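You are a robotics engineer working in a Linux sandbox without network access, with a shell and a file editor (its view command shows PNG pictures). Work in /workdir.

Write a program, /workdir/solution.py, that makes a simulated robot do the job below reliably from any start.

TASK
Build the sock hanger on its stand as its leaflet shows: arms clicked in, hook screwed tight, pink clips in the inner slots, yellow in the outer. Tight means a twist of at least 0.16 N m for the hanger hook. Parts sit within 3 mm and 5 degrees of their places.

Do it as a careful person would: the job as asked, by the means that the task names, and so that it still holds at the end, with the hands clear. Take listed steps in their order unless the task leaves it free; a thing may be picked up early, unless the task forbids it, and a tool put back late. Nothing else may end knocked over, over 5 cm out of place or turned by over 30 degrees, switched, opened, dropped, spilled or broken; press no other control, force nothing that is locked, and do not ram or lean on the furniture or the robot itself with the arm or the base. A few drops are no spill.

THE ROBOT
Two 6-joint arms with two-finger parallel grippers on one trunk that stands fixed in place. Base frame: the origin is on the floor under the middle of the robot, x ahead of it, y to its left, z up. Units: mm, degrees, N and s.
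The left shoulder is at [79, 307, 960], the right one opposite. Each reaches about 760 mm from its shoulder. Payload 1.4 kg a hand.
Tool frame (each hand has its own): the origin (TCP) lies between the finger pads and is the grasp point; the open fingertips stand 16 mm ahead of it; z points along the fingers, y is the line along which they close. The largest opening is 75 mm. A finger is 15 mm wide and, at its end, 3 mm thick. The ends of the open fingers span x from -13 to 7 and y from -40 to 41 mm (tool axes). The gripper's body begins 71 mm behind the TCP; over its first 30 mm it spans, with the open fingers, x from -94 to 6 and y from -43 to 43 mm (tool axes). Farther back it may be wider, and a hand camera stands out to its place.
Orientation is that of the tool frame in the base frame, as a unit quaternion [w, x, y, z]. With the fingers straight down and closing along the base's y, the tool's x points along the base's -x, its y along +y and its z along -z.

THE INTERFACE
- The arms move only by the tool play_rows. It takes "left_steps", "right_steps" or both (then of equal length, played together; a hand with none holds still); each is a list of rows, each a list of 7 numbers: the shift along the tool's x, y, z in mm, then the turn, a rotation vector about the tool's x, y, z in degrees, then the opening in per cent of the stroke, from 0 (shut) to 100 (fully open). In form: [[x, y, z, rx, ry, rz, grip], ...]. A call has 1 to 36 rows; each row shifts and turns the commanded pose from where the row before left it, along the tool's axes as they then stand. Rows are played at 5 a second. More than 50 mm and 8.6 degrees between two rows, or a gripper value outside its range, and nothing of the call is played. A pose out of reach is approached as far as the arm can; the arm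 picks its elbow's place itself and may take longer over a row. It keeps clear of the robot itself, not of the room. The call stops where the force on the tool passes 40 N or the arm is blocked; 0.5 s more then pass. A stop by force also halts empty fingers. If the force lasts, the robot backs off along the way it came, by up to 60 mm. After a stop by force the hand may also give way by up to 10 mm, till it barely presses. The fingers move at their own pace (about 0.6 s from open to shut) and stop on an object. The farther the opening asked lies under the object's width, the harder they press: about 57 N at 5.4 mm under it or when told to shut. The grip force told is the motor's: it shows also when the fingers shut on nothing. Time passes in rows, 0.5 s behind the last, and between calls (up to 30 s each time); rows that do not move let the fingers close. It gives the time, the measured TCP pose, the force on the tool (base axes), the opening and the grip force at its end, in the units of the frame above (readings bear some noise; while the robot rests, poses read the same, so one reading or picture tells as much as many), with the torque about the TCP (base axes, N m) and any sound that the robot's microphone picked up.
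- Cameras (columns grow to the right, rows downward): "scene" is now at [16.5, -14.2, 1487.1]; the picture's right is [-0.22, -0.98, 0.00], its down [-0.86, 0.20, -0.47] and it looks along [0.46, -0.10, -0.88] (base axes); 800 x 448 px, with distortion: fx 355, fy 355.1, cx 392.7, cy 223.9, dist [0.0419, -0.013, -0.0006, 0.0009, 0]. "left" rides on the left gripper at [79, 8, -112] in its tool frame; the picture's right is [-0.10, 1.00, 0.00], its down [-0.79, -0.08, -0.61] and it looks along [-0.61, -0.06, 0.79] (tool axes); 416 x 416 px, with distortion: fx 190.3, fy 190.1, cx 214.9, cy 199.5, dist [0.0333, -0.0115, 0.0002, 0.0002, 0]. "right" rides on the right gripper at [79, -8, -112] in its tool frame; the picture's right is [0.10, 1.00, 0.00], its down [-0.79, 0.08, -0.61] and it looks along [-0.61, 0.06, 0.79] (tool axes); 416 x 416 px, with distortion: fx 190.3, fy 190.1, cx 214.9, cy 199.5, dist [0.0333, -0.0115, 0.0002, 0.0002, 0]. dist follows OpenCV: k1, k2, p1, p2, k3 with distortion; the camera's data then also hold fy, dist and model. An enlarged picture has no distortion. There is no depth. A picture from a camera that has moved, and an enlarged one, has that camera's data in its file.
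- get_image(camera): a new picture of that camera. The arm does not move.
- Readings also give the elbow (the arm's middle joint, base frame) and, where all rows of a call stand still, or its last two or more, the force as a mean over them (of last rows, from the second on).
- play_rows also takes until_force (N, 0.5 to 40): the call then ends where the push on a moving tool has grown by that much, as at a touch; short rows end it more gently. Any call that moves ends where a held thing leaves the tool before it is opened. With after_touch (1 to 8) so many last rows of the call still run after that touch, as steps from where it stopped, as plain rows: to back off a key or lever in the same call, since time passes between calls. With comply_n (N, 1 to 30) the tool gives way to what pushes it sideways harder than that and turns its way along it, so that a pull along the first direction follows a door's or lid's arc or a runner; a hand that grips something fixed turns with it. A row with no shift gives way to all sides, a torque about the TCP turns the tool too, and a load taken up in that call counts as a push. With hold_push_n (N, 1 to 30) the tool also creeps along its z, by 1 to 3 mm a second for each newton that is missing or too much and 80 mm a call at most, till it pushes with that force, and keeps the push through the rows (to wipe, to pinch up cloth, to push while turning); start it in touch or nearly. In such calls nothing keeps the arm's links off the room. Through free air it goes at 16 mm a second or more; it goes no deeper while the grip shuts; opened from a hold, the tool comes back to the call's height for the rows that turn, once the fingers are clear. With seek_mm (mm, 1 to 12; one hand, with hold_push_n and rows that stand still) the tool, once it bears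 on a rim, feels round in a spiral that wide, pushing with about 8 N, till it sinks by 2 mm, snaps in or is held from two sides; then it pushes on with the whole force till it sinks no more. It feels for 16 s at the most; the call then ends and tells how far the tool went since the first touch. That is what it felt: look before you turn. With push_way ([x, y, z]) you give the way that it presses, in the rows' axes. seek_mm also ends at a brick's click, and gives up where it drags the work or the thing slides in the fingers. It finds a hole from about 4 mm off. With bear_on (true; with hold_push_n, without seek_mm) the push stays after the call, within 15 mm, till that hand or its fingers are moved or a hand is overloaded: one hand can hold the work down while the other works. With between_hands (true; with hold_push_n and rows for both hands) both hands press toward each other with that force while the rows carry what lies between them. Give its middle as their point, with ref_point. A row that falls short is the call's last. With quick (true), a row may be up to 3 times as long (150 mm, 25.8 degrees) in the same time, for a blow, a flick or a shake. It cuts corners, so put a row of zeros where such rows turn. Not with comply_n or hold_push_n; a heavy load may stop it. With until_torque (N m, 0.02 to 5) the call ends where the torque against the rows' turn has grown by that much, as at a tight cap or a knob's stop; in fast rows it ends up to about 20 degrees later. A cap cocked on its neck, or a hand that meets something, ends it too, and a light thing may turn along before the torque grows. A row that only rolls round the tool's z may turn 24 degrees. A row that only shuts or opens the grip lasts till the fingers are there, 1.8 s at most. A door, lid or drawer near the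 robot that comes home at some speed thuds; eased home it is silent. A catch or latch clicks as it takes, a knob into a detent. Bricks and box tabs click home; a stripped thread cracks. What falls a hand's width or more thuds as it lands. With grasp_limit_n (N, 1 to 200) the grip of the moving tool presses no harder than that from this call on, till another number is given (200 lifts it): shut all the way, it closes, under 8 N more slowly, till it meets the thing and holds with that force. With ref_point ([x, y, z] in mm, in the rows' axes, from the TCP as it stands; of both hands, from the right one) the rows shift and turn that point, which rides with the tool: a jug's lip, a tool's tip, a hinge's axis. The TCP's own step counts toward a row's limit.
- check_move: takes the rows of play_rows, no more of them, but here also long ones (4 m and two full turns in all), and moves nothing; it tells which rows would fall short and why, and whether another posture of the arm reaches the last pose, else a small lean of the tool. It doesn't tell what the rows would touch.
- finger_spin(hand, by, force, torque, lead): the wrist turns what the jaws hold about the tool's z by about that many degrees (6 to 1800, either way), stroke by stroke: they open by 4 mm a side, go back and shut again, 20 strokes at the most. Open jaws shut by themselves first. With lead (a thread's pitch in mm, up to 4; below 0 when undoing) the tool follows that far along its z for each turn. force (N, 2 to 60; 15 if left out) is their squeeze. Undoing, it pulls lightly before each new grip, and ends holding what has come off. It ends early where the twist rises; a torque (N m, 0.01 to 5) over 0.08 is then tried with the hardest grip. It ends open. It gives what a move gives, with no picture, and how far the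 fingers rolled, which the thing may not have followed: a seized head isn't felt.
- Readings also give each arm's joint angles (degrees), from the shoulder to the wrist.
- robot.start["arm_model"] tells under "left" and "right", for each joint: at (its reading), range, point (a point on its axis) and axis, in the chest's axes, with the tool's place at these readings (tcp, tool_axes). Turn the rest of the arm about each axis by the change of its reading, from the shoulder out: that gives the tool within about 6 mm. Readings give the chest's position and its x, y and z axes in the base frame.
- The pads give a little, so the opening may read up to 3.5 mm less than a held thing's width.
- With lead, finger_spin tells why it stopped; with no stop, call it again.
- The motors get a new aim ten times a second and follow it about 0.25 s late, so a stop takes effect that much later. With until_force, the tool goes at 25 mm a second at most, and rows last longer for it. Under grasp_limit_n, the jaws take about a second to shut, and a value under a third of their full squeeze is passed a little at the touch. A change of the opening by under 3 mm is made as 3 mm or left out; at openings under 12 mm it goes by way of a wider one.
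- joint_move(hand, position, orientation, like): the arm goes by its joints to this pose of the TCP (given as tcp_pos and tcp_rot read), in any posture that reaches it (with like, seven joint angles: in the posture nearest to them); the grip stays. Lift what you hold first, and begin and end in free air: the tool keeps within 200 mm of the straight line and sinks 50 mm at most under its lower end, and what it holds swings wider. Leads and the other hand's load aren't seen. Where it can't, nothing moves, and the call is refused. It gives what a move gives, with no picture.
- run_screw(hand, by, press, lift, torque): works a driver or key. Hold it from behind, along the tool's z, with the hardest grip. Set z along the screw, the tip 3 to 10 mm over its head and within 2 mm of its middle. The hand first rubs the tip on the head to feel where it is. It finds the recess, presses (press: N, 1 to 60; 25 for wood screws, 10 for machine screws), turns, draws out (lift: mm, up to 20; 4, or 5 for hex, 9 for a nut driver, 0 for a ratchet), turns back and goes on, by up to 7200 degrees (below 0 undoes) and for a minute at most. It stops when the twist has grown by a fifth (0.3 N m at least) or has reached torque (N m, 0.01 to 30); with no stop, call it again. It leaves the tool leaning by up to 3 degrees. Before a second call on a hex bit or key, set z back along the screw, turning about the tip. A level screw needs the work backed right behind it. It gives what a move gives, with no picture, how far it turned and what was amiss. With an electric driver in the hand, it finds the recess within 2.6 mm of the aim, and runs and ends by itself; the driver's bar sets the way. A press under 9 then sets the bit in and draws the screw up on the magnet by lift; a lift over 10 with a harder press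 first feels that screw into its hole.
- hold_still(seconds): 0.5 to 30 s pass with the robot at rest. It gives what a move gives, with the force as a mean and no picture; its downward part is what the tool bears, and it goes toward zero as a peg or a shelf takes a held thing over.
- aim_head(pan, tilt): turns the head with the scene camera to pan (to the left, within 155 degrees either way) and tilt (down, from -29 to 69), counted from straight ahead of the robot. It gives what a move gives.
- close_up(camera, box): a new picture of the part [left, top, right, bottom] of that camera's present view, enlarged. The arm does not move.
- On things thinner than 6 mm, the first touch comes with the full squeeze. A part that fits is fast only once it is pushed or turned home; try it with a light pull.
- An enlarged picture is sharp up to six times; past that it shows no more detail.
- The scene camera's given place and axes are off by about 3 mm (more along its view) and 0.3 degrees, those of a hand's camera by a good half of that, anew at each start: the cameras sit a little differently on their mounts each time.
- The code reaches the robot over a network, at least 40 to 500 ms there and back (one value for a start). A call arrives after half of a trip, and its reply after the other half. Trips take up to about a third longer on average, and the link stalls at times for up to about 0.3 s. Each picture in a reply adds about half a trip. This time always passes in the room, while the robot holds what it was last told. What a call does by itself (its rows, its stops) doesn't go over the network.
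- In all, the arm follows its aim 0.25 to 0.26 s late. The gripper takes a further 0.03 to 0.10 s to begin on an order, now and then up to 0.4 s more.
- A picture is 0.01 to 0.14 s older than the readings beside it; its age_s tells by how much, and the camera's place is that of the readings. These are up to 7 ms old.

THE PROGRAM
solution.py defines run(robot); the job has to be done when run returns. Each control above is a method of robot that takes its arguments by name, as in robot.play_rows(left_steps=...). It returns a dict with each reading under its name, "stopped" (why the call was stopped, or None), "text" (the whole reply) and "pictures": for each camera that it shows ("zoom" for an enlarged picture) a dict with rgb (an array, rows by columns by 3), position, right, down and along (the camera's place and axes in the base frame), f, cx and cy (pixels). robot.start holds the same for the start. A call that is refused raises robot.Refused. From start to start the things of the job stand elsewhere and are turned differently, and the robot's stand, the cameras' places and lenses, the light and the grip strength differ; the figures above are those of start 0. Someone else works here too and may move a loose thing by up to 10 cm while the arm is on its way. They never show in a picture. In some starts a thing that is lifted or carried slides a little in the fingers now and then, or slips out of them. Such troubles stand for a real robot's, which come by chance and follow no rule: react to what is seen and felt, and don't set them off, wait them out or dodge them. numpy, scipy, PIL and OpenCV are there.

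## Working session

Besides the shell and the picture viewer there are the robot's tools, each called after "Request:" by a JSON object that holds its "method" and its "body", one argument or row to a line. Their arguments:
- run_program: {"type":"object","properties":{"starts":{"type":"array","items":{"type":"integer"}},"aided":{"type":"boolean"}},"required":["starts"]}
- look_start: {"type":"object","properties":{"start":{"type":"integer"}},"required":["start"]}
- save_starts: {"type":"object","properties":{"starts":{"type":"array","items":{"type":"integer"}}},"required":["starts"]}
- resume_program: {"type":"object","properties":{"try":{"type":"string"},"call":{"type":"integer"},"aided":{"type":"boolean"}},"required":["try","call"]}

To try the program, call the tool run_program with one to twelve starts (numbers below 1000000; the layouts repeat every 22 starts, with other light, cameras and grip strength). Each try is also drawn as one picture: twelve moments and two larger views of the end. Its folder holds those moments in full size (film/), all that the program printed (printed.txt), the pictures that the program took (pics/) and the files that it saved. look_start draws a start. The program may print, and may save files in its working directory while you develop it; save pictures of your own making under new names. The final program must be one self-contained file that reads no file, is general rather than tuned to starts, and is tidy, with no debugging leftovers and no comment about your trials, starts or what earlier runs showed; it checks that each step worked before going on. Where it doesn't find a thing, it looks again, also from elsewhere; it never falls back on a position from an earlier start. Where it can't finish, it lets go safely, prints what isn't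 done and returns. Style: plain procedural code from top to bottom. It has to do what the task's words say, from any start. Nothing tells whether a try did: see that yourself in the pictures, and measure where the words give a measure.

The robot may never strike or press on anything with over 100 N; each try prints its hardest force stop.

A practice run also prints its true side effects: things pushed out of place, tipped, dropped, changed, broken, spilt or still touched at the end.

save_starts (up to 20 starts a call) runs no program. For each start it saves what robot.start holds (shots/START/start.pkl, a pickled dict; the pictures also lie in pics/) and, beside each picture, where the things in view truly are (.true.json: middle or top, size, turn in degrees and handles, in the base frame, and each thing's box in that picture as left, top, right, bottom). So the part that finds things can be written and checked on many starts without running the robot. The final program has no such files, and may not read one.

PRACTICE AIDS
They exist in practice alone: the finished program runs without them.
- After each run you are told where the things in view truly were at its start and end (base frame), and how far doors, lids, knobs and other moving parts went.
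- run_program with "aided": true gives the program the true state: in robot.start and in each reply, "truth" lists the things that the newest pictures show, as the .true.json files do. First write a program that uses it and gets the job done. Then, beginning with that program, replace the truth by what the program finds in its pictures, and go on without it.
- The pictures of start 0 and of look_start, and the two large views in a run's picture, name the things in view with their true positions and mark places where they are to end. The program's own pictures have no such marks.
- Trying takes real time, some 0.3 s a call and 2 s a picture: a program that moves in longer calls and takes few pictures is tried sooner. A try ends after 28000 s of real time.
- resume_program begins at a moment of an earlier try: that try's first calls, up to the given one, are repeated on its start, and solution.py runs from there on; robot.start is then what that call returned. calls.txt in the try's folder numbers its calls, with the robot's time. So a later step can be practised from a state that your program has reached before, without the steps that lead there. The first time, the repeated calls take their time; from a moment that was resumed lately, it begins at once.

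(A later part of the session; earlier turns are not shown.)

```bash
cd /workdir; cat src/10_geom.py; cat exp/common.py exp/flip.py; cat tools/dev.py tools/fe.py tools/fs.py
```

```text
import functools
import heapq
import itertools

import cv2
import numpy as np
from scipy.optimize import least_squares
from scipy.spatial import ConvexHull
from scipy.spatial.transform import Rotation

HANDS = ("left", "right")
SIDE = {"left": 1, "right": -1}
UP = np.array([0.0, 0.0, 1.0])
EYE = np.eye(4)


# ---------------------------------------------------------------- frames

def rot(vector):
    return cv2.Rodrigues(np.radians(np.asarray(vector, float)))[0]


def rotvec(frame):
    return np.degrees(Rotation.from_matrix(frame[:3, :3]).as_rotvec())


def pose(place=(0, 0, 0), turn=(0, 0, 0)):
    """A 4 x 4 frame from a place and a rotation vector (degrees) or matrix."""
    frame = np.eye(4)
    frame[:3, 3] = place
    frame[:3, :3] = turn if np.ndim(turn) == 2 else rot(turn)
    return frame


def spin(angle, place=(0, 0, 0)):
    return pose(place, (0, 0, angle))


def inv(frame):
    return pose(-frame[:3, :3].T @ frame[:3, 3], frame[:3, :3].T)


def apply(frame, points):
    return np.asarray(points, float) @ frame[:3, :3].T + frame[:3, 3]


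def nudged(frame, step):
    return frame @ pose(step[:3], step[3:6])


def between(first, second):
    """The step (shift and turn, in the first frame's axes) from one frame to the other."""
    step = inv(first) @ second
    return np.r_[step[:3, 3], rotvec(step)]


def raised(frame, height):
    return pose((0, 0, height)) @ frame


def backed(tool, distance):
    """A tool's pose drawn up by a distance, in the plane between its fingers."""
    return pose(unit(UP - tool[:3, 1] * tool[2, 1]) * distance) @ tool


def swung(frame, axis, angle):
    """A frame turned clockwise about the upright through a point."""
    return spin(-angle, axis) @ pose(-axis) @ frame


def size(vector):
    return float(np.linalg.norm(vector))


def unit(vector):
    return np.asarray(vector, float) / size(vector)


def bearing(vector):
    return float(np.degrees(np.arctan2(vector[1], vector[0])))


def turn_onto(way, goal):
    """The least turn that takes one direction onto another."""
    axis = np.cross(way, goal)
    return unit(axis if size(axis) > 1e-6 else (1, 0, 0)) * np.degrees(np.arctan2(size(axis), np.dot(way, goal)))


def lean(frame):
    return float(np.degrees(np.arccos(np.clip(frame[2, 2], -1, 1))))


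def wrap(angle, period=360):
    return (angle + period / 2) % period - period / 2


def tool_pose(place, heading, tilt):
    """Fingers down, leaning by tilt toward the heading; the camera trails behind them."""
    return pose(place, rot((0, 0, heading)) @ rot((0, -tilt, 0)) @ np.diag([-1.0, 1, -1]))


# ---------------------------------------------------------------- the robot's arms

JOINT_LOW = np.array([-148, -88, 28, -88, 2, -118.0])
JOINT_HIGH = np.array([173, 118, 175, 88, 178, 118.0])
FLANGE = pose((-44, 0, -166.3), np.diag([-1.0, 1, -1]))


def shoulder(hand):
    return np.array([60, 300 * SIDE[hand], 960.0])


def links(hand, q):
    """The frames of the six joints and of the tool."""
    s = SIDE[hand]
    frames = [spin(-s * q[0], shoulder(hand))]
    for place, turn in (((20, 0, 0), (0, q[1], 0)), ((0, 0, 264), (0, q[2] - 90, 0)),
                        ((245, 0, 60), (0, q[3] - 90, 0)), ((0, 0, -74), (s * (q[4] - 90), 0, 0)),
                        ((0, 0, 0), (0, 0, s * q[5]))):
        frames.append(frames[-1] @ pose(place, turn))
    return frames + [frames[-1] @ FLANGE]


def joints_for(hand, tool, longest=None):
    """The joint angles for one pose or many. Out of reach, the elbow's angle falls below its limit;
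    with longest, the wrist is drawn in to that distance from the shoulder instead."""
    s = SIDE[hand]
    wrist = tool @ inv(FLANGE)
    x, y, z = np.moveaxis(wrist[..., :3, 3] - shoulder(hand), -1, 0)
    swing = np.arctan2(y, x)
    ahead = wrist[..., 0, :3] * np.cos(swing)[..., None] + wrist[..., 1, :3] * np.sin(swing)[..., None]
    aside = wrist[..., 1, :3] * np.cos(swing)[..., None] - wrist[..., 0, :3] * np.sin(swing)[..., None]
    pitch = np.arctan2(ahead[..., 2], wrist[..., 2, 2])
    out, up = np.hypot(x, y) - 20 + 74 * np.sin(pitch), z + 74 * np.cos(pitch)
    upper, fore = 264, np.hypot(245, 60)
    span = np.clip(np.hypot(out, up), 30, longest or upper + fore - 1e-6)
    short = 0 if longest else np.maximum(0, np.hypot(out, up) - span) / 50
    q2 = np.arctan2(out, up) - np.arccos((upper ** 2 + span ** 2 - fore ** 2) / (2 * upper * span))
    q3 = np.arccos((span ** 2 - upper ** 2 - fore ** 2) / (2 * upper * fore)) + np.arctan2(60, 245)
    return np.degrees(np.stack([-s * swing, q2, q3 - short, pitch - q2 - q3 + np.pi,
                                np.pi / 2 - s * np.arcsin(np.clip(aside[..., 2], -1, 1)),
                                s * np.arctan2(aside[..., 0], aside[..., 1])], -1))


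def sag(hand, q):
    """How far the arm's own weight bends its joints."""
    frames = links(hand, q)
    masses = [(1.2, apply(frames[1], (0, 0, 140))), (1.0, apply(frames[2], (130, 0, 50))),
              (0.4, apply(frames[3], (0, 0, -50))), (0.8, apply(frames[5], (0, 0, -60)))]
    bends = np.zeros(6)
    for j, axis, softness in ((1, 1, 0.04), (2, 1, 0.06), (3, 1, 0.53), (4, 0, 1.5 * SIDE[hand])):
        arm = sum(mass * (place - frames[j][:3, 3]) for mass, place in masses[j - 1:]) * 0.00981
        bends[j] = softness * (arm[0] * frames[j][1, axis] - arm[1] * frames[j][0, axis])
    return bends


def read_pose(reply, hand):
    w, x, y, z = reply[hand + "_tcp_rot"]
    return pose(reply[hand + "_tcp_pos"], Rotation.from_quat([x, y, z, w]).as_matrix())


# ---------------------------------------------------------------- cameras

def camera_pose(picture):
    u, _, v = np.linalg.svd(np.array([picture["right"], picture["down"], picture["along"]], float).T)
    return pose(picture["position"], u @ v)


def pixels(picture, points):
    """Where points, given in the camera's frame, show in the picture."""
    points = np.atleast_2d(points)
    x, y = points[:, 0] / points[:, 2], points[:, 1] / points[:, 2]
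    if "dist" in picture:
        k1, k2, p1, p2, k3 = picture["dist"]
        r = np.minimum(x * x + y * y, 2.5)
        g = 1 + k1 * r + k2 * r * r + k3 * r ** 3
        x, y = x * g + 2 * p1 * x * y + p2 * (r + 2 * x * x), y * g + p1 * (r + 2 * y * y) + 2 * p2 * x * y
    return np.c_[picture["f"] * x + picture["cx"], picture.get("fy", picture["f"]) * y + picture["cy"]]


def rays(picture, spots):
    """Directions, in the camera's frame, through spots of the picture."""
    lens = np.array([[picture["f"], 0, picture["cx"]], [0, picture.get("fy", picture["f"]), picture["cy"]], [0, 0, 1.0]])
    flat = cv2.undistortPoints(np.array(spots, float).reshape(-1, 1, 2), lens, np.array(picture.get("dist", [0] * 5), float))
    return np.c_[flat[:, 0], np.ones(len(flat))]


def on_level(picture, spots, height):
    """The places at a height that show at spots of a picture; "eye" is its camera's frame."""
    eye = picture["eye"]
    ways = rays(picture, spots) @ eye[:3, :3].T
    return eye[:3, 3] + ways * ((height - eye[2, 3]) / np.minimum(ways[:, 2:], -0.01))


def spots_of(picture, places):
    """The pixels of a picture, or of its border, at which places of the base frame show."""
    points = apply(inv(picture["eye"]), places).clip((-np.inf, -np.inf, 1), None)
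    return np.round(pixels(picture, points)).clip(0, np.array(picture["rgb"].shape[1::-1]) - 1).astype(int)


def shades_at(picture, spots):
    return picture["rgb"][spots[:, 1], spots[:, 0]] + 1.0
import pickle,os,time,traceback
np.set_printoptions(precision=2,suppress=True,linewidth=170)
_log=open('log.txt','w');_print=print
def print(*a):
    _print(*a,file=_log);_log.flush()
def trace(t):
    if not isinstance(t,Trouble):print(traceback.format_exc());_print('EXC',repr(t)[:80])
def extra(r):
    return [l for l in r['text'].split('\n') if l and not l.startswith(('left_','right_','clock','chest','head','left joints','right joints','stops so far'))]
def show(h,tag='',T=None):
    r=now['reply'];W=where(h)
    print(tag,h[0],'t',r['clock'],W[:3,3],'' if T is None else np.r_[W[:3,3]-T[:3,3],rotvec(W@inv(T))],'F',force(h),'op',opening(h),r['stopped'] or '',extra(r) or '')
_travel=travel
def travel(hand,target):
    _travel(hand,target);m=size((where(hand)-target)[:3,3])
    if m>5:print('   arrival',round(m,1))
def save(name):
    pickle.dump({k:v for k,v in now.items() if k!='robot'},open(name+'.pkl','wb'))
def load(robot,name):
    now['views']=1;now.update(pickle.load(open(name,'rb')));now.update(robot=Counted(robot),reply=robot.start);_calls[0]=int(name[-8:-4])
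def snap(cam,P,r,tag=''):
    C=eye_of(cam);pts=apply(inv(C),np.array(P,float)+np.vstack([np.eye(3),-np.eye(3)])*r)
    return close_up(cam,pts,2)
def draw(p,m,X,cover=(),scale=2,im=None,col=(255,0,0)):
    if im is None:im=cv2.resize(p['rgb'],None,fx=scale,fy=scale,interpolation=cv2.INTER_CUBIC)
    for u in in_sight(p,m,X,cover)[1]:
        cv2.circle(im,tuple(int(v) for v in((u+.5)*scale-.5)*16),12,col,-1,cv2.LINE_AA,4)
    return im
_sight=sight;_n=[0];_calls=[0]
class Counted:
    def __init__(s,r):s.r=r;s.start=r.start;s.Refused=r.Refused
    def __getattr__(s,k):
        f=getattr(s.r,k)
        def g(**a):
            _calls[0]+=1;return f(**a)
        return g
def sight(camera,shape,guesses,reach,give,cover=(),focus=None):
    import sys
    f=_sight(camera,shape,guesses,reach,give,cover,focus);_n[0]+=1
    if 'picture' in f:
        im=draw(f['picture'],shape,f['view'],f['cover'],1.5);cv2.putText(im,f"{_n[0]} {f['share']:.2f} {f['count']}",(5,30),0,1,(0,255,0),2)
        cv2.imwrite(f'fit{_n[0]:03d}.jpg',im[:,:,::-1],[1,80])
    print('   fit',_n[0],sys._getframe(1).f_code.co_name,camera[0],round(f['share'],2),f['count'],between(guesses[0],f['frame']))
    return f
_play=play
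def play(hand,steps,**o):
    import sys
    d=_play(hand,steps,**o);r=now['reply']
    if r['stopped'] or extra(r) or 'hold_push_n' in o or abs(force(hand)).max()>16:show(hand,'   play#%d %s %s'%(_calls[0],sys._getframe(2+('_play2' in globals())).f_code.co_name,o.get('hold_push_n','')))
    return d
_choose=choose
def choose(*a):
    save('at%04d'%_calls[0]);print('--- call',_calls[0],'real',round(time.time()-_t0))
    return _choose(*a)
_settle=settle
def settle(hand,target,*a):
    c=_calls[0];_settle(hand,target,*a);m=between(where(hand),target)
    if size(m[:3])>1.2:print('   settle',_calls[0]-c,m,round(reserve(hand,target)))
_survey=survey
def survey():
    _survey();print('survey',[(t['kind'],t['frame'][:3,3].round().tolist(),round(lean(t['frame']))) for t in now['things'] if t['site']=='table'],sum(t['site']=='hole' for t in now['things']),'built',len(now['built']),'twist',round(now['twist'],1))
_panorama=panorama
def panorama(camera):
    p=_panorama(camera);now['pano']={k:v for k,v in p.items() if k!='rgb'};cv2.imwrite('pano%04d.jpg'%_calls[0],p['rgb'][:,:,::-1],[1,95]);save('sv%04d'%_calls[0]);return p
_run=run;_t0=time.time()
def run(robot):
    try:
        (main if 'main' in globals() else lambda r:_run(Counted(r)))(robot)
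    except Exception:
        t=traceback.format_exc();print(t);_print(t[-130:])
    _print([l.replace('Setback: the','')[:44].strip() for l in open('log.txt') if l.startswith(('Setback','Not done','The sock'))]);_print('calls',_calls[0],'real',round(time.time()-_t0),'built',len(now.get('built',())))
import random
def toss(rng,want):
    arms=[t for t in now['things'] if t['kind']=='arm' and t['site']=='table' and lean(t['frame'])<30]
    rng.shuffle(arms)
    for t in arms:
        maps=reliefs(t);c=efforts(t,maps,True)
        if c.min()>6:continue
        Rs=Rotation.random(3000,random_state=rng.randrange(10**6)).as_matrix();Rs=Rs[(Rs[:,2,2]<want[1])&(Rs[:,2,2]>want[0])][:250]
        frames=np.array([raised(grounded('arm',pose(s,R)@pose((-75,0,0))),18) for s in free_spots(maps)[:4] for R in Rs])
        best=(np.inf,)
        for h,i,j in np.argwhere(c<6):
            g=KIT['arm']['grips'][i,j];tools=frames@g;tools=tools[reserve(HANDS[h],tools)>12]
            if not len(tools) or j%2:continue
            e=effort(HANDS[h],tools,50,maps)+c[h,i,j]+tools[:,2,3]/30
            best=min(best,(e.min(),HANDS[h],g,tools[e.argmin()]),key=lambda b:b[0])
        if best[0]<np.inf:
            _,hand,g,tool=best;print('TOSS',lean(tool@inv(g)),tool[:3,3])
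            if pick(t,hand,g,28,KIT['arm']['thick']):
                travel(hand,raised(tool,40));move(hand,tool,pace=10);set_width(hand,50);now['holding']=None;move(hand,raised(tool,60),pace=15)
            return
def main(robot):
    global build
    def b():
        rng=random.Random(int(now['hub'][0,3]*100))
        survey();push_aside('leaflet');push_aside('block')
        for k in range(7):
            try:
                free_hands();survey()
                if k<1:bring(*choose('arm'));bring(*choose('arm'));continue
                toss(rng,(-1,-0.5) if k%2 else (-0.3,0.1));survey()
                save('at%04d'%_calls[0]);print('--- call',_calls[0]);now['moves']=MOVES-6;now['shunned']=[]
                fetch_stranded()
            except Trouble as e:
                print('Setback:',e)
    build=b;_run(Counted(robot))
import glob,json,pickle,sys,time,os
for _f in sorted(glob.glob('/workdir/src/*.py')): exec(compile(open(_f).read(),_f,'exec'))
from PIL import Image
sys.path.insert(0,'/workdir/tools')
from mont import mont
np.set_printoptions(precision=2,suppress=True,linewidth=170)
def loadpic(f):
    p=json.load(open(f.replace('.png','.json')))
    p['rgb']=cv2.imread(f)[:,:,::-1].copy()
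    return p
def draw(p,m,X,cover=(),scale=2,im=None,col=(255,0,0)):
    if im is None:im=cv2.resize(p['rgb'],None,fx=scale,fy=scale,interpolation=cv2.INTER_CUBIC)
    for u in in_sight(p,m,X,cover)[1]:
        cv2.circle(im,tuple(int(v) for v in((u+.5)*scale-.5)*16),12,col,-1,cv2.LINE_AA,4)
    return im
def sheet(ims,n,scale=1,name='/tmp/a.png'):
    mont([Image.fromarray(i) if isinstance(i,np.ndarray) else i for i in ims],n,name,scale)
import inspect
def defaults(fn):return {k:v.default for k,v in inspect.signature(fn).parameters.items() if v.default is not inspect._empty}
_ns=[];_mode=[None,0]
def edge(start,end,first,second,curved=False):
    start,end=np.array(start,float),np.array(end,float);n=max(1,round(size(end-start)/1.2))
    if _mode[0]=='rec':_ns.append(n)
    if _mode[0]=='play':n=_ns[_mode[1]];_mode[1]+=1
    return [[*(start+(end-start)*(i+.5)/n),*unit(end-start),*first,*second,curved] for i in range(n)]
def bundle(fn,par,free,obs,Xs,spans,sig=None,psig=3):
    """obs: (picture, group, args, cover, pre) ; view = pre@Xs[group]"""
    X0=list(Xs);par=dict(par);p0=dict(par);nf=len(free);D=np.zeros((len(Xs),6));sig=np.array(sig if sig is not None else [[10]*6]*len(Xs),float)
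    for span in spans:
        cache={};A=[];b=[];w=[]
        for p,g,args,cover,pre in obs:
            if args not in cache:
                _ns.clear();_mode[0]='rec';m=fn(*args,**par);J=[]
                for k in free:
                    _mode[:]=['play',0];J.append((fn(*args,**{**par,k:par[k]+.01})[0][:,:3]-m[0][:,:3]))
                _mode[0]=None;cache[args]=m,J
            m,J=cache[args];X=pre@nudged(X0[g],D[g])
            rows,spots,nn=in_sight(p,m,X,cover)
            if len(rows)<5:continue
            off,wt=nearest_edges(p,spots,nn,span);P=m[0][rows,:3]
            a=np.zeros((len(rows),nf+6*len(Xs)))
            for i,j in enumerate(J):a[:,i]=((pixels(p,apply(X,P+j[rows]))-spots)*nn).sum(1)/.01
            for i,d in enumerate(np.eye(6)*.01):a[:,nf+6*g+i]=((pixels(p,apply(pre@nudged(X0[g],D[g]+d),P))-spots)*nn).sum(1)/.01
            A.append(a);b.append(off);w.append(wt)
        A=np.vstack(A);b=np.concatenate(b);w=np.concatenate(w);K=1/np.r_[[psig]*nf,sig.ravel()]**2;cur=np.r_[[par[k]-p0[k] for k in free],D.ravel()];c=np.zeros(len(K))
        for k in range(10):
            t=.5*w/(1+((A@c-b)/(max(.5,span/4)*(3 if k<3 else 1)))**2)
            c=np.linalg.solve(A.T@(A*t[:,None])+np.diag(K),A.T@(t*b)-K*cur)
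        for k,v in zip(free,c):par[k]+=v
        D+=c[nf:].reshape(-1,6)
    print({k:round(float(v),2) for k,v in par.items()},'share',np.mean((abs(A@c-b)<1)&(w>.15)).round(2))
    return par,[nudged(X,d) for X,d in zip(X0,D)],D
def state(s,run=None):
    f=sorted(glob.glob(f'/workdir/runs/{run or "*"}_start{s}/state.pkl'))[0 if run is None else -1]
    now.clear();now.update(pickle.load(open(f,'rb')));return now['pano']
exec(open('/workdir/tools/dev.py').read())
def desc(T):return '%.0f/%.0f/%.0f'%(heading_of(T),np.degrees(np.arctan2(-T[2,0],-T[2,2])),np.degrees(np.arcsin(T[2,1])))
def tell(t):
    t0=time.time();m=fetch_move(t)
    print(t['kind'],t['frame'][:3,3].round(),round(lean(t['frame'])),'usual',efforts(t,reliefs(t),True).min().round(1),*['NONE'] if m[0]==np.inf else (round(m[0],1),m[1],apply(m[2],(0,0,12)).round(),desc(t['frame']@m[2]),'->',m[3][:3,3].round(),m[3][2,:3],desc(m[3]@squared(t["kind"],m[2]))),round(time.time()-t0))
if __name__=='__main__':
  for a in sys.argv[1:]:
    f=a if a.endswith('pkl') else sorted(glob.glob(f'/workdir/runs/{a}/at*.pkl'))[-1]
    now.clear();now.update(pickle.load(open(f,'rb')));print(f[-26:])
    for t in stranded(8):tell(t)
import re,glob,sys,numpy as np,collections
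for f in sorted(glob.glob('runs/'+sys.argv[1]+'*/log.txt')):
    L=open(f).read().split('\n');last=None
    for i,l in enumerate(L):
        m=re.match(r'[\d.]+ fetch arm \[(.*?)\] (\d+) (\w+) -> \[(.*?)\] (\d+) \[(.*?)\] \[(.*?)\] \[(.*?)\]',l)
        if not m: continue
        v=lambda k:np.array(m[k].split(),float)
        res='?';sb=''
        for l2 in L[i+1:i+60]:
            if l2.startswith('Setback'):sb=l2[8:50]
            if l2.startswith('survey'):
                arms=re.findall(r"\('arm', \[(.*?)\], (\d+)\)",l2)
                prev=[x for x in L[:i] if x.startswith('survey')][-1]
                pa=[np.array(a.split(','),float) for a,_ in re.findall(r"\('arm', \[(.*?)\], (\d+)\)",prev)]
                pa=[p for p in pa if np.linalg.norm(p-v(1))>3]
                new=[(a,b) for a,b in arms if all(np.linalg.norm(np.array(a.split(','),float)-p)>9 for p in pa)]
                res=[b for a,b in new];break
        line=f"{f[5:-8]:18s} from {m[2]:>3} drop {m[5]:>3} z {v(4)[2]:.0f} gx {v(6)[0]:.0f} pick {m[7]} rel {m[8]} -> {res} {sb}"
        print(line,'FLIP'*L[i-1].startswith('FLIP'))
        last=line[:40]
```

```bash
cd /workdir; cat src/20_shape.py; diff src_c14/70_plan.py src/70_plan.py | head -120
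```

```text
# ---------------------------------------------------------------- shapes
# A shape is (edges, solids). A row of edges holds a point, the edge's direction, the normals
# of its two faces and whether these belong to one curved face. A solid is a set of half spaces.

def solid(points):
    return np.unique(ConvexHull(np.asarray(points, float)).equations.round(5), axis=0)


def column(outline, bottom, top):
    return [(x, y, z) for x, y in outline for z in (bottom, top)]


def circle(radius, count=48):
    angle = np.arange(count) * 2 * np.pi / count
    return np.c_[radius * np.cos(angle), radius * np.sin(angle)]


def oblong(x0, x1, y0, y1):
    return [(x0, y0), (x1, y0), (x1, y1), (x0, y1)]


def edge(start, end, first, second, curved=False):
    start, end = np.array(start, float), np.array(end, float)
    count = max(1, round(size(end - start) / 1.2))
    return [[*(start + (end - start) * (i + 0.5) / count), *unit(end - start), *first, *second, curved]
            for i in range(count)]


def prism(outline, bottom, top, lid=True, foot=True, sides=True):
    corners = np.array(outline, float)
    runs = np.roll(corners, -1, 0) - corners
    normals = [unit((run[1], -run[0], 0)) for run in runs]
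    rows = []
    for i, (a, b) in enumerate(zip(corners, corners + runs)):
        if lid:
            rows += edge((*a, top), (*b, top), UP, normals[i])
        if foot:
            rows += edge((*a, bottom), (*b, bottom), -UP, normals[i])
        if sides:
            rows += edge((*a, bottom), (*a, top), normals[i - 1], normals[i], normals[i - 1] @ normals[i] > 0.85)
    return np.array(rows)


def slab(outline, bottom, top, **which):
    return prism(outline, bottom, top, **which), [solid(column(outline, bottom, top))]


def drum(radius, bottom, top, count=48, **which):
    return prism(circle(radius, count), bottom, top, **which), [solid(column(circle(radius, 16), bottom, top))]


def placed(shape, frame):
    edges = shape[0].copy()
    edges[:, :3] = apply(frame, edges[:, :3])
    for k in (3, 6, 9):
        edges[:, k:k + 3] = edges[:, k:k + 3] @ frame[:3, :3].T
    back = inv(frame)
    return edges, [s @ back for s in shape[1]]


def joined(*shapes):
    return np.vstack([s[0] for s in shapes]), [part for s in shapes for part in s[1]]


def hub_shape():
    """Origin: the middle of the hub's top face; the pockets lie at multiples of 60 degrees."""
    mouth = prism(oblong(14.8, 33.3, -6.35, 6.35), -1, 0, foot=False, sides=False)
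    mouth[:, 9:12] = UP
    return joined(drum(38, -17.7, 0, 96), drum(12, 0, 9.7, foot=False), drum(3, 9.7, 20.5, 24, foot=False, lid=False),
                  *[placed((mouth, []), spin(60 * k)) for k in range(6)])


def stand_shape():
    return joined(drum(42, -89.3, -81.4, 96), drum(32.5, -26.6, -17.7, 64, lid=False),
                  drum(12, -81.4, -26.6, lid=False, foot=False))


def arm_shape():
    """Origin: on the hub's axis, level with the bar's underside; x runs outward."""
    def slot(x):
        return [(x - 11, -6), (x - 11, -12), (x - 5.5, -12), (x - 2.55, -7), (x - 2.55, 2.55), (x + 2.55, 2.55),
                (x + 2.55, -7), (x + 5.5, -12), (x + 11, -12)]
    outline = ([(15, -6)] + slot(76) + [(87, -6)] + slot(125)
               + [(136, 9), (114, 9), (114, 6), (87, 6), (87, 9), (65, 9), (65, 6), (15, 6)])
    peg, point = oblong(15, 33, -6, 6), oblong(16.5, 31.5, -4.5, 4.5)
    edges = np.vstack([prism(outline, 0, 9), prism(peg, -8.7, 0, lid=False, foot=False),
                       prism(point, -10.3, 0, lid=False, sides=False)])
    solids = [solid(column(oblong(15, 73.4, -6, 6), 0, 9)), solid(column(oblong(78.6, 122.4, -6, 6), 0, 9)),
              solid(column(peg, -8.7, 0) + column(point, -10.3, 0))]
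    for x in (76, 125):
        solids.append(solid(column(oblong(x - 11, x + 11, 2.55, 9), 0, 9)))
        solids += [solid(column([(x + s * 11, -12), (x + s * 5.5, -12), (x + s * 2.55, -7), (x + s * 2.55, 9),
                                 (x + s * 11, 9)], 0, 9)) for s in (1, -1)]
    return edges, solids


def bevel(radius, bottom, top):
    """The upper rim of a chamfer."""
    rim = prism(circle(radius, 32), bottom, top, foot=False, sides=False)
    rim[:, 9:12] = (rim[:, 9:12] + UP) / np.sqrt(2)
    return rim, [solid(column(circle(radius, 16), bottom, top))]


def hook_shape():
    """Origin: the middle of the collar's underside; the open side of the loop faces x."""
    bore = prism(circle(5.5, 32), 0, 1, lid=False, sides=False)
    bore[:, 9:12] = -UP
    parts = [drum(18.95, 0, 12.5), bevel(15.45, 12.5, 15.9), (bore, [])]
    for a, b in zip(WIRE, WIRE[1:]):
        way = unit(b - a)
        parts.append(placed(drum(4, 0, size(b - a), 16, lid=False, foot=False),
                            pose(a, np.c_[np.cross((0, 1, 0), way), (0, 1, 0), way])))
    return joined(*parts)


def clip_shape():
    """Origin: the middle of the head's underside; x runs along the crossbar."""
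    outline = [(1.7, -47.4), (0.3, -53), (0.3, -74), (3.85, -74), (6.2, -62.5), (5.75, -49.4), (8.85, -23.4), (6.1, -23.4)]
    edges = prism(outline, -4.85, 4.85)
    solids = [solid(column(part, -4.85, 4.85)) for part in ([outline[0]] + outline[5:], outline[:6])]
    leg = placed((edges[(edges[:, 0] > 1.69) | (edges[:, 1] < -73.9)], solids), pose(turn=(90, 0, 0)))
    return joined(drum(6.5, 0, 10.7, 32), bevel(5, 10.7, 12.25), drum(1.8, -19.6, 0, 16, lid=False, foot=False),
                  slab(oblong(-8.6, 8.6, -2.5, 2.5), -23.9, -19.6), leg, placed(leg, spin(180)))


def block_shape():
    """Origin: the middle of the underside; the holes stand in two rows along y."""
    mouth = prism(oblong(-8.65, 8.65, -5.8, 5.8), 29, 30, foot=False, sides=False)
    mouth[:, 9:12] = UP
    return joined(slab(oblong(-40, 40, -130, 130), 0, 30), *[placed((mouth, []), pose((*hole[:2, 3], 0))) for hole in HOLES])


def depth_in(points, solids):
    """How far each point is outside of the solids; inside it is below zero."""
    return np.min([(points @ planes[:, :3].T + planes[:, 3]).max(1) for planes in solids], axis=0)


def cloud(shape, gap):
    """Points spread through a shape's bulk."""
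    corners = shape[0][:, :3]
    grid = np.stack(np.meshgrid(*[np.linspace(a + 0.2, b - 0.2, int((b - a) / gap) + 2)
                                  for a, b in zip(corners.min(0), corners.max(0))]), -1).reshape(-1, 3)
    return grid[depth_in(grid, shape[1]) < 0]


def hand_parts(opening):
    """The corners of the two fingers, the gripper's body, its motor and its camera, in the tool's frame."""
    outline = [(5.5, 16, 2.8), (-6, 16, 2.8), (6, -11, 8), (-30, -11, 8), (8, -62, 26), (-90, -62, 26), (-75, -45, 18)]
    fingers = [[(x, s * (opening / 2 + y), z) for x, z, thick in outline for y in (0, thick)] for s in (1, -1)]
    return fingers + [column(oblong(-94, 8, -45, 45), -100, -62), column(circle(36, 12) - (44, 0), -200, -100),
                      apply(pose((79, 0, -112), (0, -37.7, 0)), column(oblong(-15, 15, -23, 23), -28, 2)),
                      column(oblong(-8, 79, -12, 12), -140, -130)]


def skin(corners, gap):
    """Points spread over the faces of a convex body."""
    corners, points = np.array(corners, float), []
    for a, b, c in corners[ConvexHull(corners).simplices]:
        n = int(2 * max(size(b - a), size(c - a), size(c - b)) / gap) + 1
        points += [a + (b - a) * i / n + (c - a) * j / n for i in range(n + 1) for j in range(n + 1 - i)]
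    points = np.array(points)
    return np.vstack([corners, points[np.unique(np.round(points / gap), axis=0, return_index=True)[1]]])


def fingertip_shape(opening):
    """The fingertips' outline as the hand's own camera sees it."""
    line = np.array([(-17.2, 0.06, 3.2), (-5.9, 0.12, 16), (5.1, 0.12, 15.65), (5.1, 2.8, 15.45), (5.1, 7.5, -10.8)])
    lines = [(line + (0, opening / 2, 0)) * (1, s, 1) for s in (1, -1)]
    return np.array([row for line in lines for a, b in zip(line, line[1:]) for row in edge(a, b, UP, -UP)]), []


WIRE = np.array([(0, 0, 16), (0, 0, 26), (-1.9, 0, 31)]
                + [(18 * np.cos(a), 0, 54 + 18 * np.sin(a)) for a in np.radians(np.linspace(223, -3, 11))])
HOLES = [pose((x, y, 80.5)) for x in (-22, 22) for y in range(-110, 111, 44)]
LEAFLET_FACE = pose(turn=(60, 0, 0))
LEAFLET = placed(slab(oblong(-210, 210, 0, 297), -1, 0, foot=False, sides=False), LEAFLET_FACE)
LEAFLET_POINTS = apply(LEAFLET_FACE, np.stack(np.meshgrid(np.arange(-216, 217, 4), np.arange(0, 305, 4), [0]), -1).reshape(-1, 3))
HUB, STAND, ARM, HOOK, CLIP, BLOCK = hub_shape(), stand_shape(), arm_shape(), hook_shape(), clip_shape(), block_shape()

149,150c149,150
< def grounded(kind, frame, height=0):
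<     return raised(frame, TABLE + height - apply(frame, KIT[kind]["bulk"])[:, 2].min())
---
> def grounded(kind, frame):
>     return raised(frame, TABLE - apply(frame, KIT[kind]["bulk"])[:, 2].min())
153,155c153,162
< def leaning(frame, pitch, roll):
<     """An arm's frame with its root lifted by pitch over its tip, and rolled."""
<     return frame @ pose((136, 0, 0), (0, pitch, 0)) @ pose((-136, 0, 0), (roll, 0, 0))
---
> def on_edge(roll):
>     """The step from an arm that stands on its feet to one that is rolled so far and touches the table with both ends."""
>     kit = KIT["arm"]
>     frames = [resting(ARM, kit["middle"], rot((roll, 0, 0)) @ rot((0, slope, 0)) @ UP) for slope in range(-7, 8)]
>     return inv(kit["rests"][1]) @ min(frames, key=lambda frame: apply(frame, kit["middle"])[2])
> 
> 
> def drawn_off(tool):
>     """A rolled hand's pose once it is drawn off a part along the table, which makes the part topple after it."""
>     return pose((backed(tool, 20) - tool)[:3, 3] * (1, 1, 0)) @ tool
174,175c181,182
<     An arm that is let go askew or leaning drops onto its feet; one on its back may first be laid on its side."""
<     kind, maps, later, drops = thing["kind"], reliefs(thing), reliefs(thing, more=arms_to_come()), [(0, 0, 0)]
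---
>     An arm that is let go on its edge topples onto its feet; one on its back is first toppled onto its side."""
>     kind, maps, later, drops = thing["kind"], reliefs(thing), reliefs(thing, more=arms_to_come()), [(EYE, 0)]
177,179c184,185
<         drops = [(pitch, roll, (roll / 12) ** 2 + pitch / 8) for pitch in (0, 10) for roll in range(-24, 25, 8)]
<         drops += [(pitch, 0, pitch / 8) for pitch in (45, 52, 59)]
<         drops += [(0, side * roll, 3 * HOP + abs(roll - 90) / 4) for side in (1, -1) for roll in (88, 96, 104) if lean(thing["frame"]) > 135]
---
>         drops = [(on_edge(roll), (roll / 12) ** 2) for roll in range(-32, 33, 4)]
>         drops += [(on_edge(side * roll), roll / 2 - 35) for side in (1, -1) for roll in (108, 112, 116) if lean(thing["frame"]) > 135]
182,184c188,190
<     frames = np.array([grounded(kind, leaning(frame, *drop[:2]), 1) for frame, _ in stops for drop in drops]).reshape(-1, 4, 4)
<     landing = np.array([handy + drop[2] for _, handy in stops for drop in drops])
<     odd, corners, best = odd_grips(thing), np.vstack(hand_parts(ODD_WIDE)), (np.inf,)
---
>     frames = np.array([frame @ step for frame, _ in stops for step, _ in drops]).reshape(-1, 4, 4)
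>     landing = np.array([handy + risk for _, handy in stops for _, risk in drops])
>     odd, corners, best = odd_grips(thing), np.vstack(hand_parts(ODD_THICK[1])), (np.inf,)
193c199
<                 total = picks[i] + landing + rolling(ends) + 2 * (1 + ends[:, 2, 2]) + (lifts / 6) ** 2
---
>                 total = picks[i] + landing + rolling(ends) + 2 * (1 + ends[:, 2, 2]) + (lifts / 4) ** 2
195c201,202
<                 for row, cost in zip(rows, total[rows] + effort(hand, ends[rows], ODD_WIDE, maps)):
---
>                 ways = ends[rows], np.array([backed(drawn_off(end), 35) for end in ends[rows]])
>                 for row, cost in zip(rows, total[rows] + np.max([effort(hand, way, ODD_THICK[1], maps) for way in ways], axis=0)):
```

```bash
cd /workdir; python3 tools/fs.py 051 | head -70; ls runs/051_start54 | grep -v fit | head -60
```

```text
051_start49        from   0 drop   6 z 734 gx 21 pick  0.26 -0.97 rel  0.25 -0.96 -> ['6']  
051_start49        from 179 drop 116 z 735 gx 40 pick -0.   -0.91 rel  0.9  -0.39 -> ['90']  
051_start49        from  90 drop  28 z 733 gx 56 pick -0.   -0.98 rel  0.88 -0.45 -> ['5']  
051_start49        from 179 drop 116 z 735 gx 21 pick -0.   -0.98 rel -0.85 -0.36 -> ['179']  the arm part is not seen in the fingers 
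051_start49        from 179 drop 116 z 735 gx 56 pick  0.   -0.91 rel -0.9  -0.39 -> ['179']  
051_start49        from 179 drop 116 z 735 gx 100 pick -0.   -0.91 rel -0.9  -0.39 -> ['180']  
051_start49        from 180 drop 116 z 735 gx 21 pick  0.   -0.98 rel -0.9  -0.42 -> ['179']  
051_start49        from 179 drop 116 z 735 gx 100 pick -0.   -0.98 rel -0.9  -0.42 -> ['179']  
051_start49        from 179 drop 116 z 732 gx 21 pick  0. -1. rel -0.84 -0.45 -> ['179']  
051_start49        from 179 drop 116 z 732 gx 56 pick -0.   -0.98 rel -0.89 -0.44 -> ['179']  the arm part is not where it was seen 
051_start49        from 179 drop 116 z 735 gx 56 pick -0.   -0.81 rel  0.85 -0.17 -> ['179']  
051_start49        from 179 drop 116 z 732 gx 56 pick  0. -1. rel -0.89 -0.45 -> ['179']  
051_start49        from 179 drop 116 z 732 gx 56 pick -0. -1. rel -0.89 -0.45 -> ['180']  
051_start49        from 180 drop 116 z 732 gx 40 pick -0. -1. rel -0.9  -0.44 -> ['179']  
051_start49        from 179 drop 116 z 732 gx 56 pick -0. -1. rel -0.89 -0.45 -> ['179']  
051_start49        from 179 drop 116 z 732 gx 21 pick -0. -1. rel -0.89 -0.45 -> ['180']  
051_start49        from 179 drop 116 z 735 gx 21 pick  0.   -0.98 rel -0.9  -0.42 -> ['179']  
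051_start49        from 180 drop 116 z 735 gx 56 pick -0.   -0.98 rel  0.9  -0.43 -> ['179']  
051_start49        from 179 drop 116 z 735 gx 100 pick -0. -1. rel -0.9  -0.43 -> ['179']  
051_start49        from 179 drop 116 z 735 gx 40 pick -0.   -0.98 rel  0.9  -0.42 -> ['179']  
051_start49        from 179 drop 116 z 735 gx 21 pick  0.   -0.98 rel  0.9  -0.42 -> ['179']  
051_start49        from 179 drop 116 z 732 gx 40 pick  0. -1. rel -0.89 -0.45 -> ['180']  
051_start49        from  90 drop  28 z 734 gx 40 pick  0.   -0.98 rel  0.88 -0.47 -> ['5']  
051_start49        from 179 drop 116 z 735 gx 21 pick -0. -1. rel -0.9  -0.43 -> ['179']  
051_start49        from 180 drop 116 z 735 gx 40 pick -0.   -0.98 rel  0.9  -0.43 -> ['179']  
051_start49        from 179 drop 116 z 735 gx 100 pick -0.   -0.98 rel -0.9  -0.42 -> ['179']  
051_start49        from 179 drop 116 z 732 gx 21 pick  0. -1. rel -0.89 -0.45 -> ['179']  
051_start49        from 179 drop 116 z 732 gx 40 pick -0. -1. rel -0.9  -0.44 -> ['180']  
051_start54        from   1 drop   6 z 734 gx 21 pick -0.5  -0.87 rel -0.52 -0.85 -> ['6']  
051_start54        from  73 drop   6 z 734 gx 103 pick  0.26 -0.78 rel -0.17 -0.77 -> ['104']  the arm part is not where it was seen 
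051_start54        from  73 drop   6 z 734 gx 103 pick  0.26 -0.78 rel -0.17 -0.76 -> ['103']  the arm part is not where it was seen 
051_start54        from   6 drop   6 z 734 gx 56 pick -0.26 -0.78 rel -0.25 -0.78 -> ['6']  
051_start54        from 104 drop  32 z 733 gx 86 pick -0.26 -0.65 rel -0.95  0.16 -> ['74']  the arm part is not where it was seen 
051_start54        from 108 drop  32 z 733 gx 86 pick -0.26 -0.65 rel -0.94  0.27 -> ['72']  the arm part is not where it was seen 
051_start54        from 104 drop  32 z 733 gx 86 pick -0.26 -0.65 rel -0.96  0.15 -> ?  the arm part is not where it was seen 
051_start55        from   5 drop   6 z 734 gx 21 pick  0.26 -0.97 rel  0.25 -0.97 -> ['5']  
051_start55        from  90 drop  28 z 734 gx 56 pick  0. -1. rel -0.88 -0.47 -> ['90']  
051_start55        from  90 drop  28 z 734 gx 56 pick  0. -1. rel -0.88 -0.47 -> ['90']  
051_start55        from  90 drop  28 z 734 gx 56 pick  0.26 -0.94 rel  0.97 -0.24 -> ['1', '90']  the arm part is not where it was seen 
051_start55        from  90 drop  32 z 733 gx 100 pick  0. -1. rel -0.85 -0.53 -> ['90']  
051_start55        from  90 drop  28 z 734 gx 56 pick -0.   -0.98 rel  0.88 -0.48 -> ['5']  
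051_start55        from 179 drop 116 z 735 gx 56 pick  0. -1. rel  0.9  -0.43 -> ['179']  
051_start55        from 179 drop 116 z 735 gx 21 pick -0. -1. rel  0.9  -0.43 -> ['180']  
051_start55        from 180 drop 116 z 735 gx 40 pick -0. -1. rel  0.9  -0.43 -> ['180']  
051_start55        from 180 drop 116 z 735 gx 21 pick -0.26 -0.97 rel -0.98 -0.18 -> ['180']  
051_start55        from 180 drop 116 z 735 gx 40 pick -0.26 -0.97 rel -0.98 -0.19 -> ['179']  
051_start55        from 179 drop 116 z 735 gx 100 pick  0.26 -0.97 rel  0.98 -0.19 -> ['179']  
051_start55        from   5 drop   6 z 734 gx 100 pick -0.   -0.91 rel -0.01 -0.92 -> ['6']  
051_start55        from  90 drop  32 z 733 gx 100 pick -0.   -0.98 rel  0.85 -0.53 -> ['6']  
051_start55        from 179 drop 116 z 735 gx 56 pick -0.   -0.91 rel  0.9 -0.4 -> ['179']  
051_start55        from 179 drop 116 z 735 gx 100 pick -0.   -0.98 rel  0.9  -0.42 -> ['179']  
051_start55        from 179 drop 116 z 732 gx 100 pick -0.   -0.98 rel -0.9  -0.43 -> ['179']  
051_start55        from 179 drop 116 z 732 gx 56 pick  0. -1. rel -0.89 -0.45 -> ['179']  
051_start55        from 179 drop 116 z 735 gx 40 pick  0. -1. rel  0.9  -0.43 -> ['90']  
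051_start55        from  90 drop  32 z 733 gx 100 pick -0.   -0.98 rel  0.84 -0.51 -> ['56']  
051_start55        from  56 drop   6 z 734 gx 100 pick -0.26 -0.88 rel  0.57 -0.52 -> ['90']  the part sits so in the fingers that its  
051_start55        from   8 drop   6 z 734 gx 21 pick -0.5  -0.85 rel -0.47 -0.86 -> ['6']  
051_start55        from  90 drop  28 z 733 gx 40 pick  0.   -0.98 rel -0.88 -0.48 -> ['1', '40']  
051_start55        from  40 drop   6 z 734 gx 102 pick -0.   -0.67 rel  0.17 -0.98 -> ?  the arm part is not where it was seen 
051_start56        from   1 drop   6 z 734 gx 100 pick -0.   -0.91 rel  0.01 -0.87 -> ['6']  
051_start56        from 179 drop 116 z 735 gx 40 pick  0.   -0.91 rel -0.9  -0.39 -> ['179']  
051_start56        from 179 drop 116 z 735 gx 40 pick  0.   -0.81 rel -0.85 -0.17 -> ['179']  
051_start56        from 179 drop 116 z 735 gx 40 pick  0.   -0.81 rel -0.84 -0.18 -> ['179']  
051_start56        from 179 drop 116 z 735 gx 21 pick  0.   -0.91 rel -0.9  -0.39 -> ['179']  
051_start56        from  90 drop  32 z 733 gx 119 pick  0.   -0.91 rel -0.85 -0.53 -> ['90']  the arm part is not where it was seen 
051_start56        from  90 drop   6 z 734 gx 102 pick -0.5 -0.7 rel  0.66 -0.64 -> ['90']  the arm part is not where it was seen 
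051_start56        from  59 drop   6 z 734 gx 41 pick  0.   -0.98 rel  0.47 -0.58 -> ['60']  the arm part is not where it was seen 
051_start56        from  60 drop   6 z 734 gx 41 pick  0.   -0.98 rel  0.46 -0.58 -> ['59']  the arm part is not where it was seen 
051_start56        from  57 drop   6 z 734 gx 41 pick  0.   -0.98 rel  0.4  -0.62 -> ?  the arm part is not where it was seen 
051_start58        from 180 drop 116 z 735 gx 40 pick  0.   -0.98 rel  0.9  -0.42 -> ['179']  
at0110.pkl
at0134.pkl
at0186.pkl
at0274.pkl
at0347.pkl
at0437.pkl
at0564.pkl
at0653.pkl
calls.txt
film
film.png
log.txt
pano0051.jpg
pano0068.jpg
pano0083.jpg
pano0100.jpg
pano0110.jpg
pano0176.jpg
pano0186.jpg
pano0214.jpg
pano0224.jpg
pano0252.jpg
pano0263.jpg
pano0274.jpg
pano0292.jpg
pano0303.jpg
pano0314.jpg
pano0325.jpg
pano0336.jpg
pano0347.jpg
pano0365.jpg
pano0376.jpg
pano0387.jpg
pano0415.jpg
pano0426.jpg
pano0437.jpg
pano0470.jpg
pano0481.jpg
pano0492.jpg
pano0509.jpg
pano0520.jpg
pano0531.jpg
pano0542.jpg
pano0553.jpg
pano0564.jpg
pano0580.jpg
pano0591.jpg
pano0602.jpg
pano0631.jpg
pano0642.jpg
pano0653.jpg
pics
printed.txt
solution.py
sv0051.pkl
sv0068.pkl
sv0083.pkl
sv0100.pkl
sv0110.pkl
sv0176.pkl
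```

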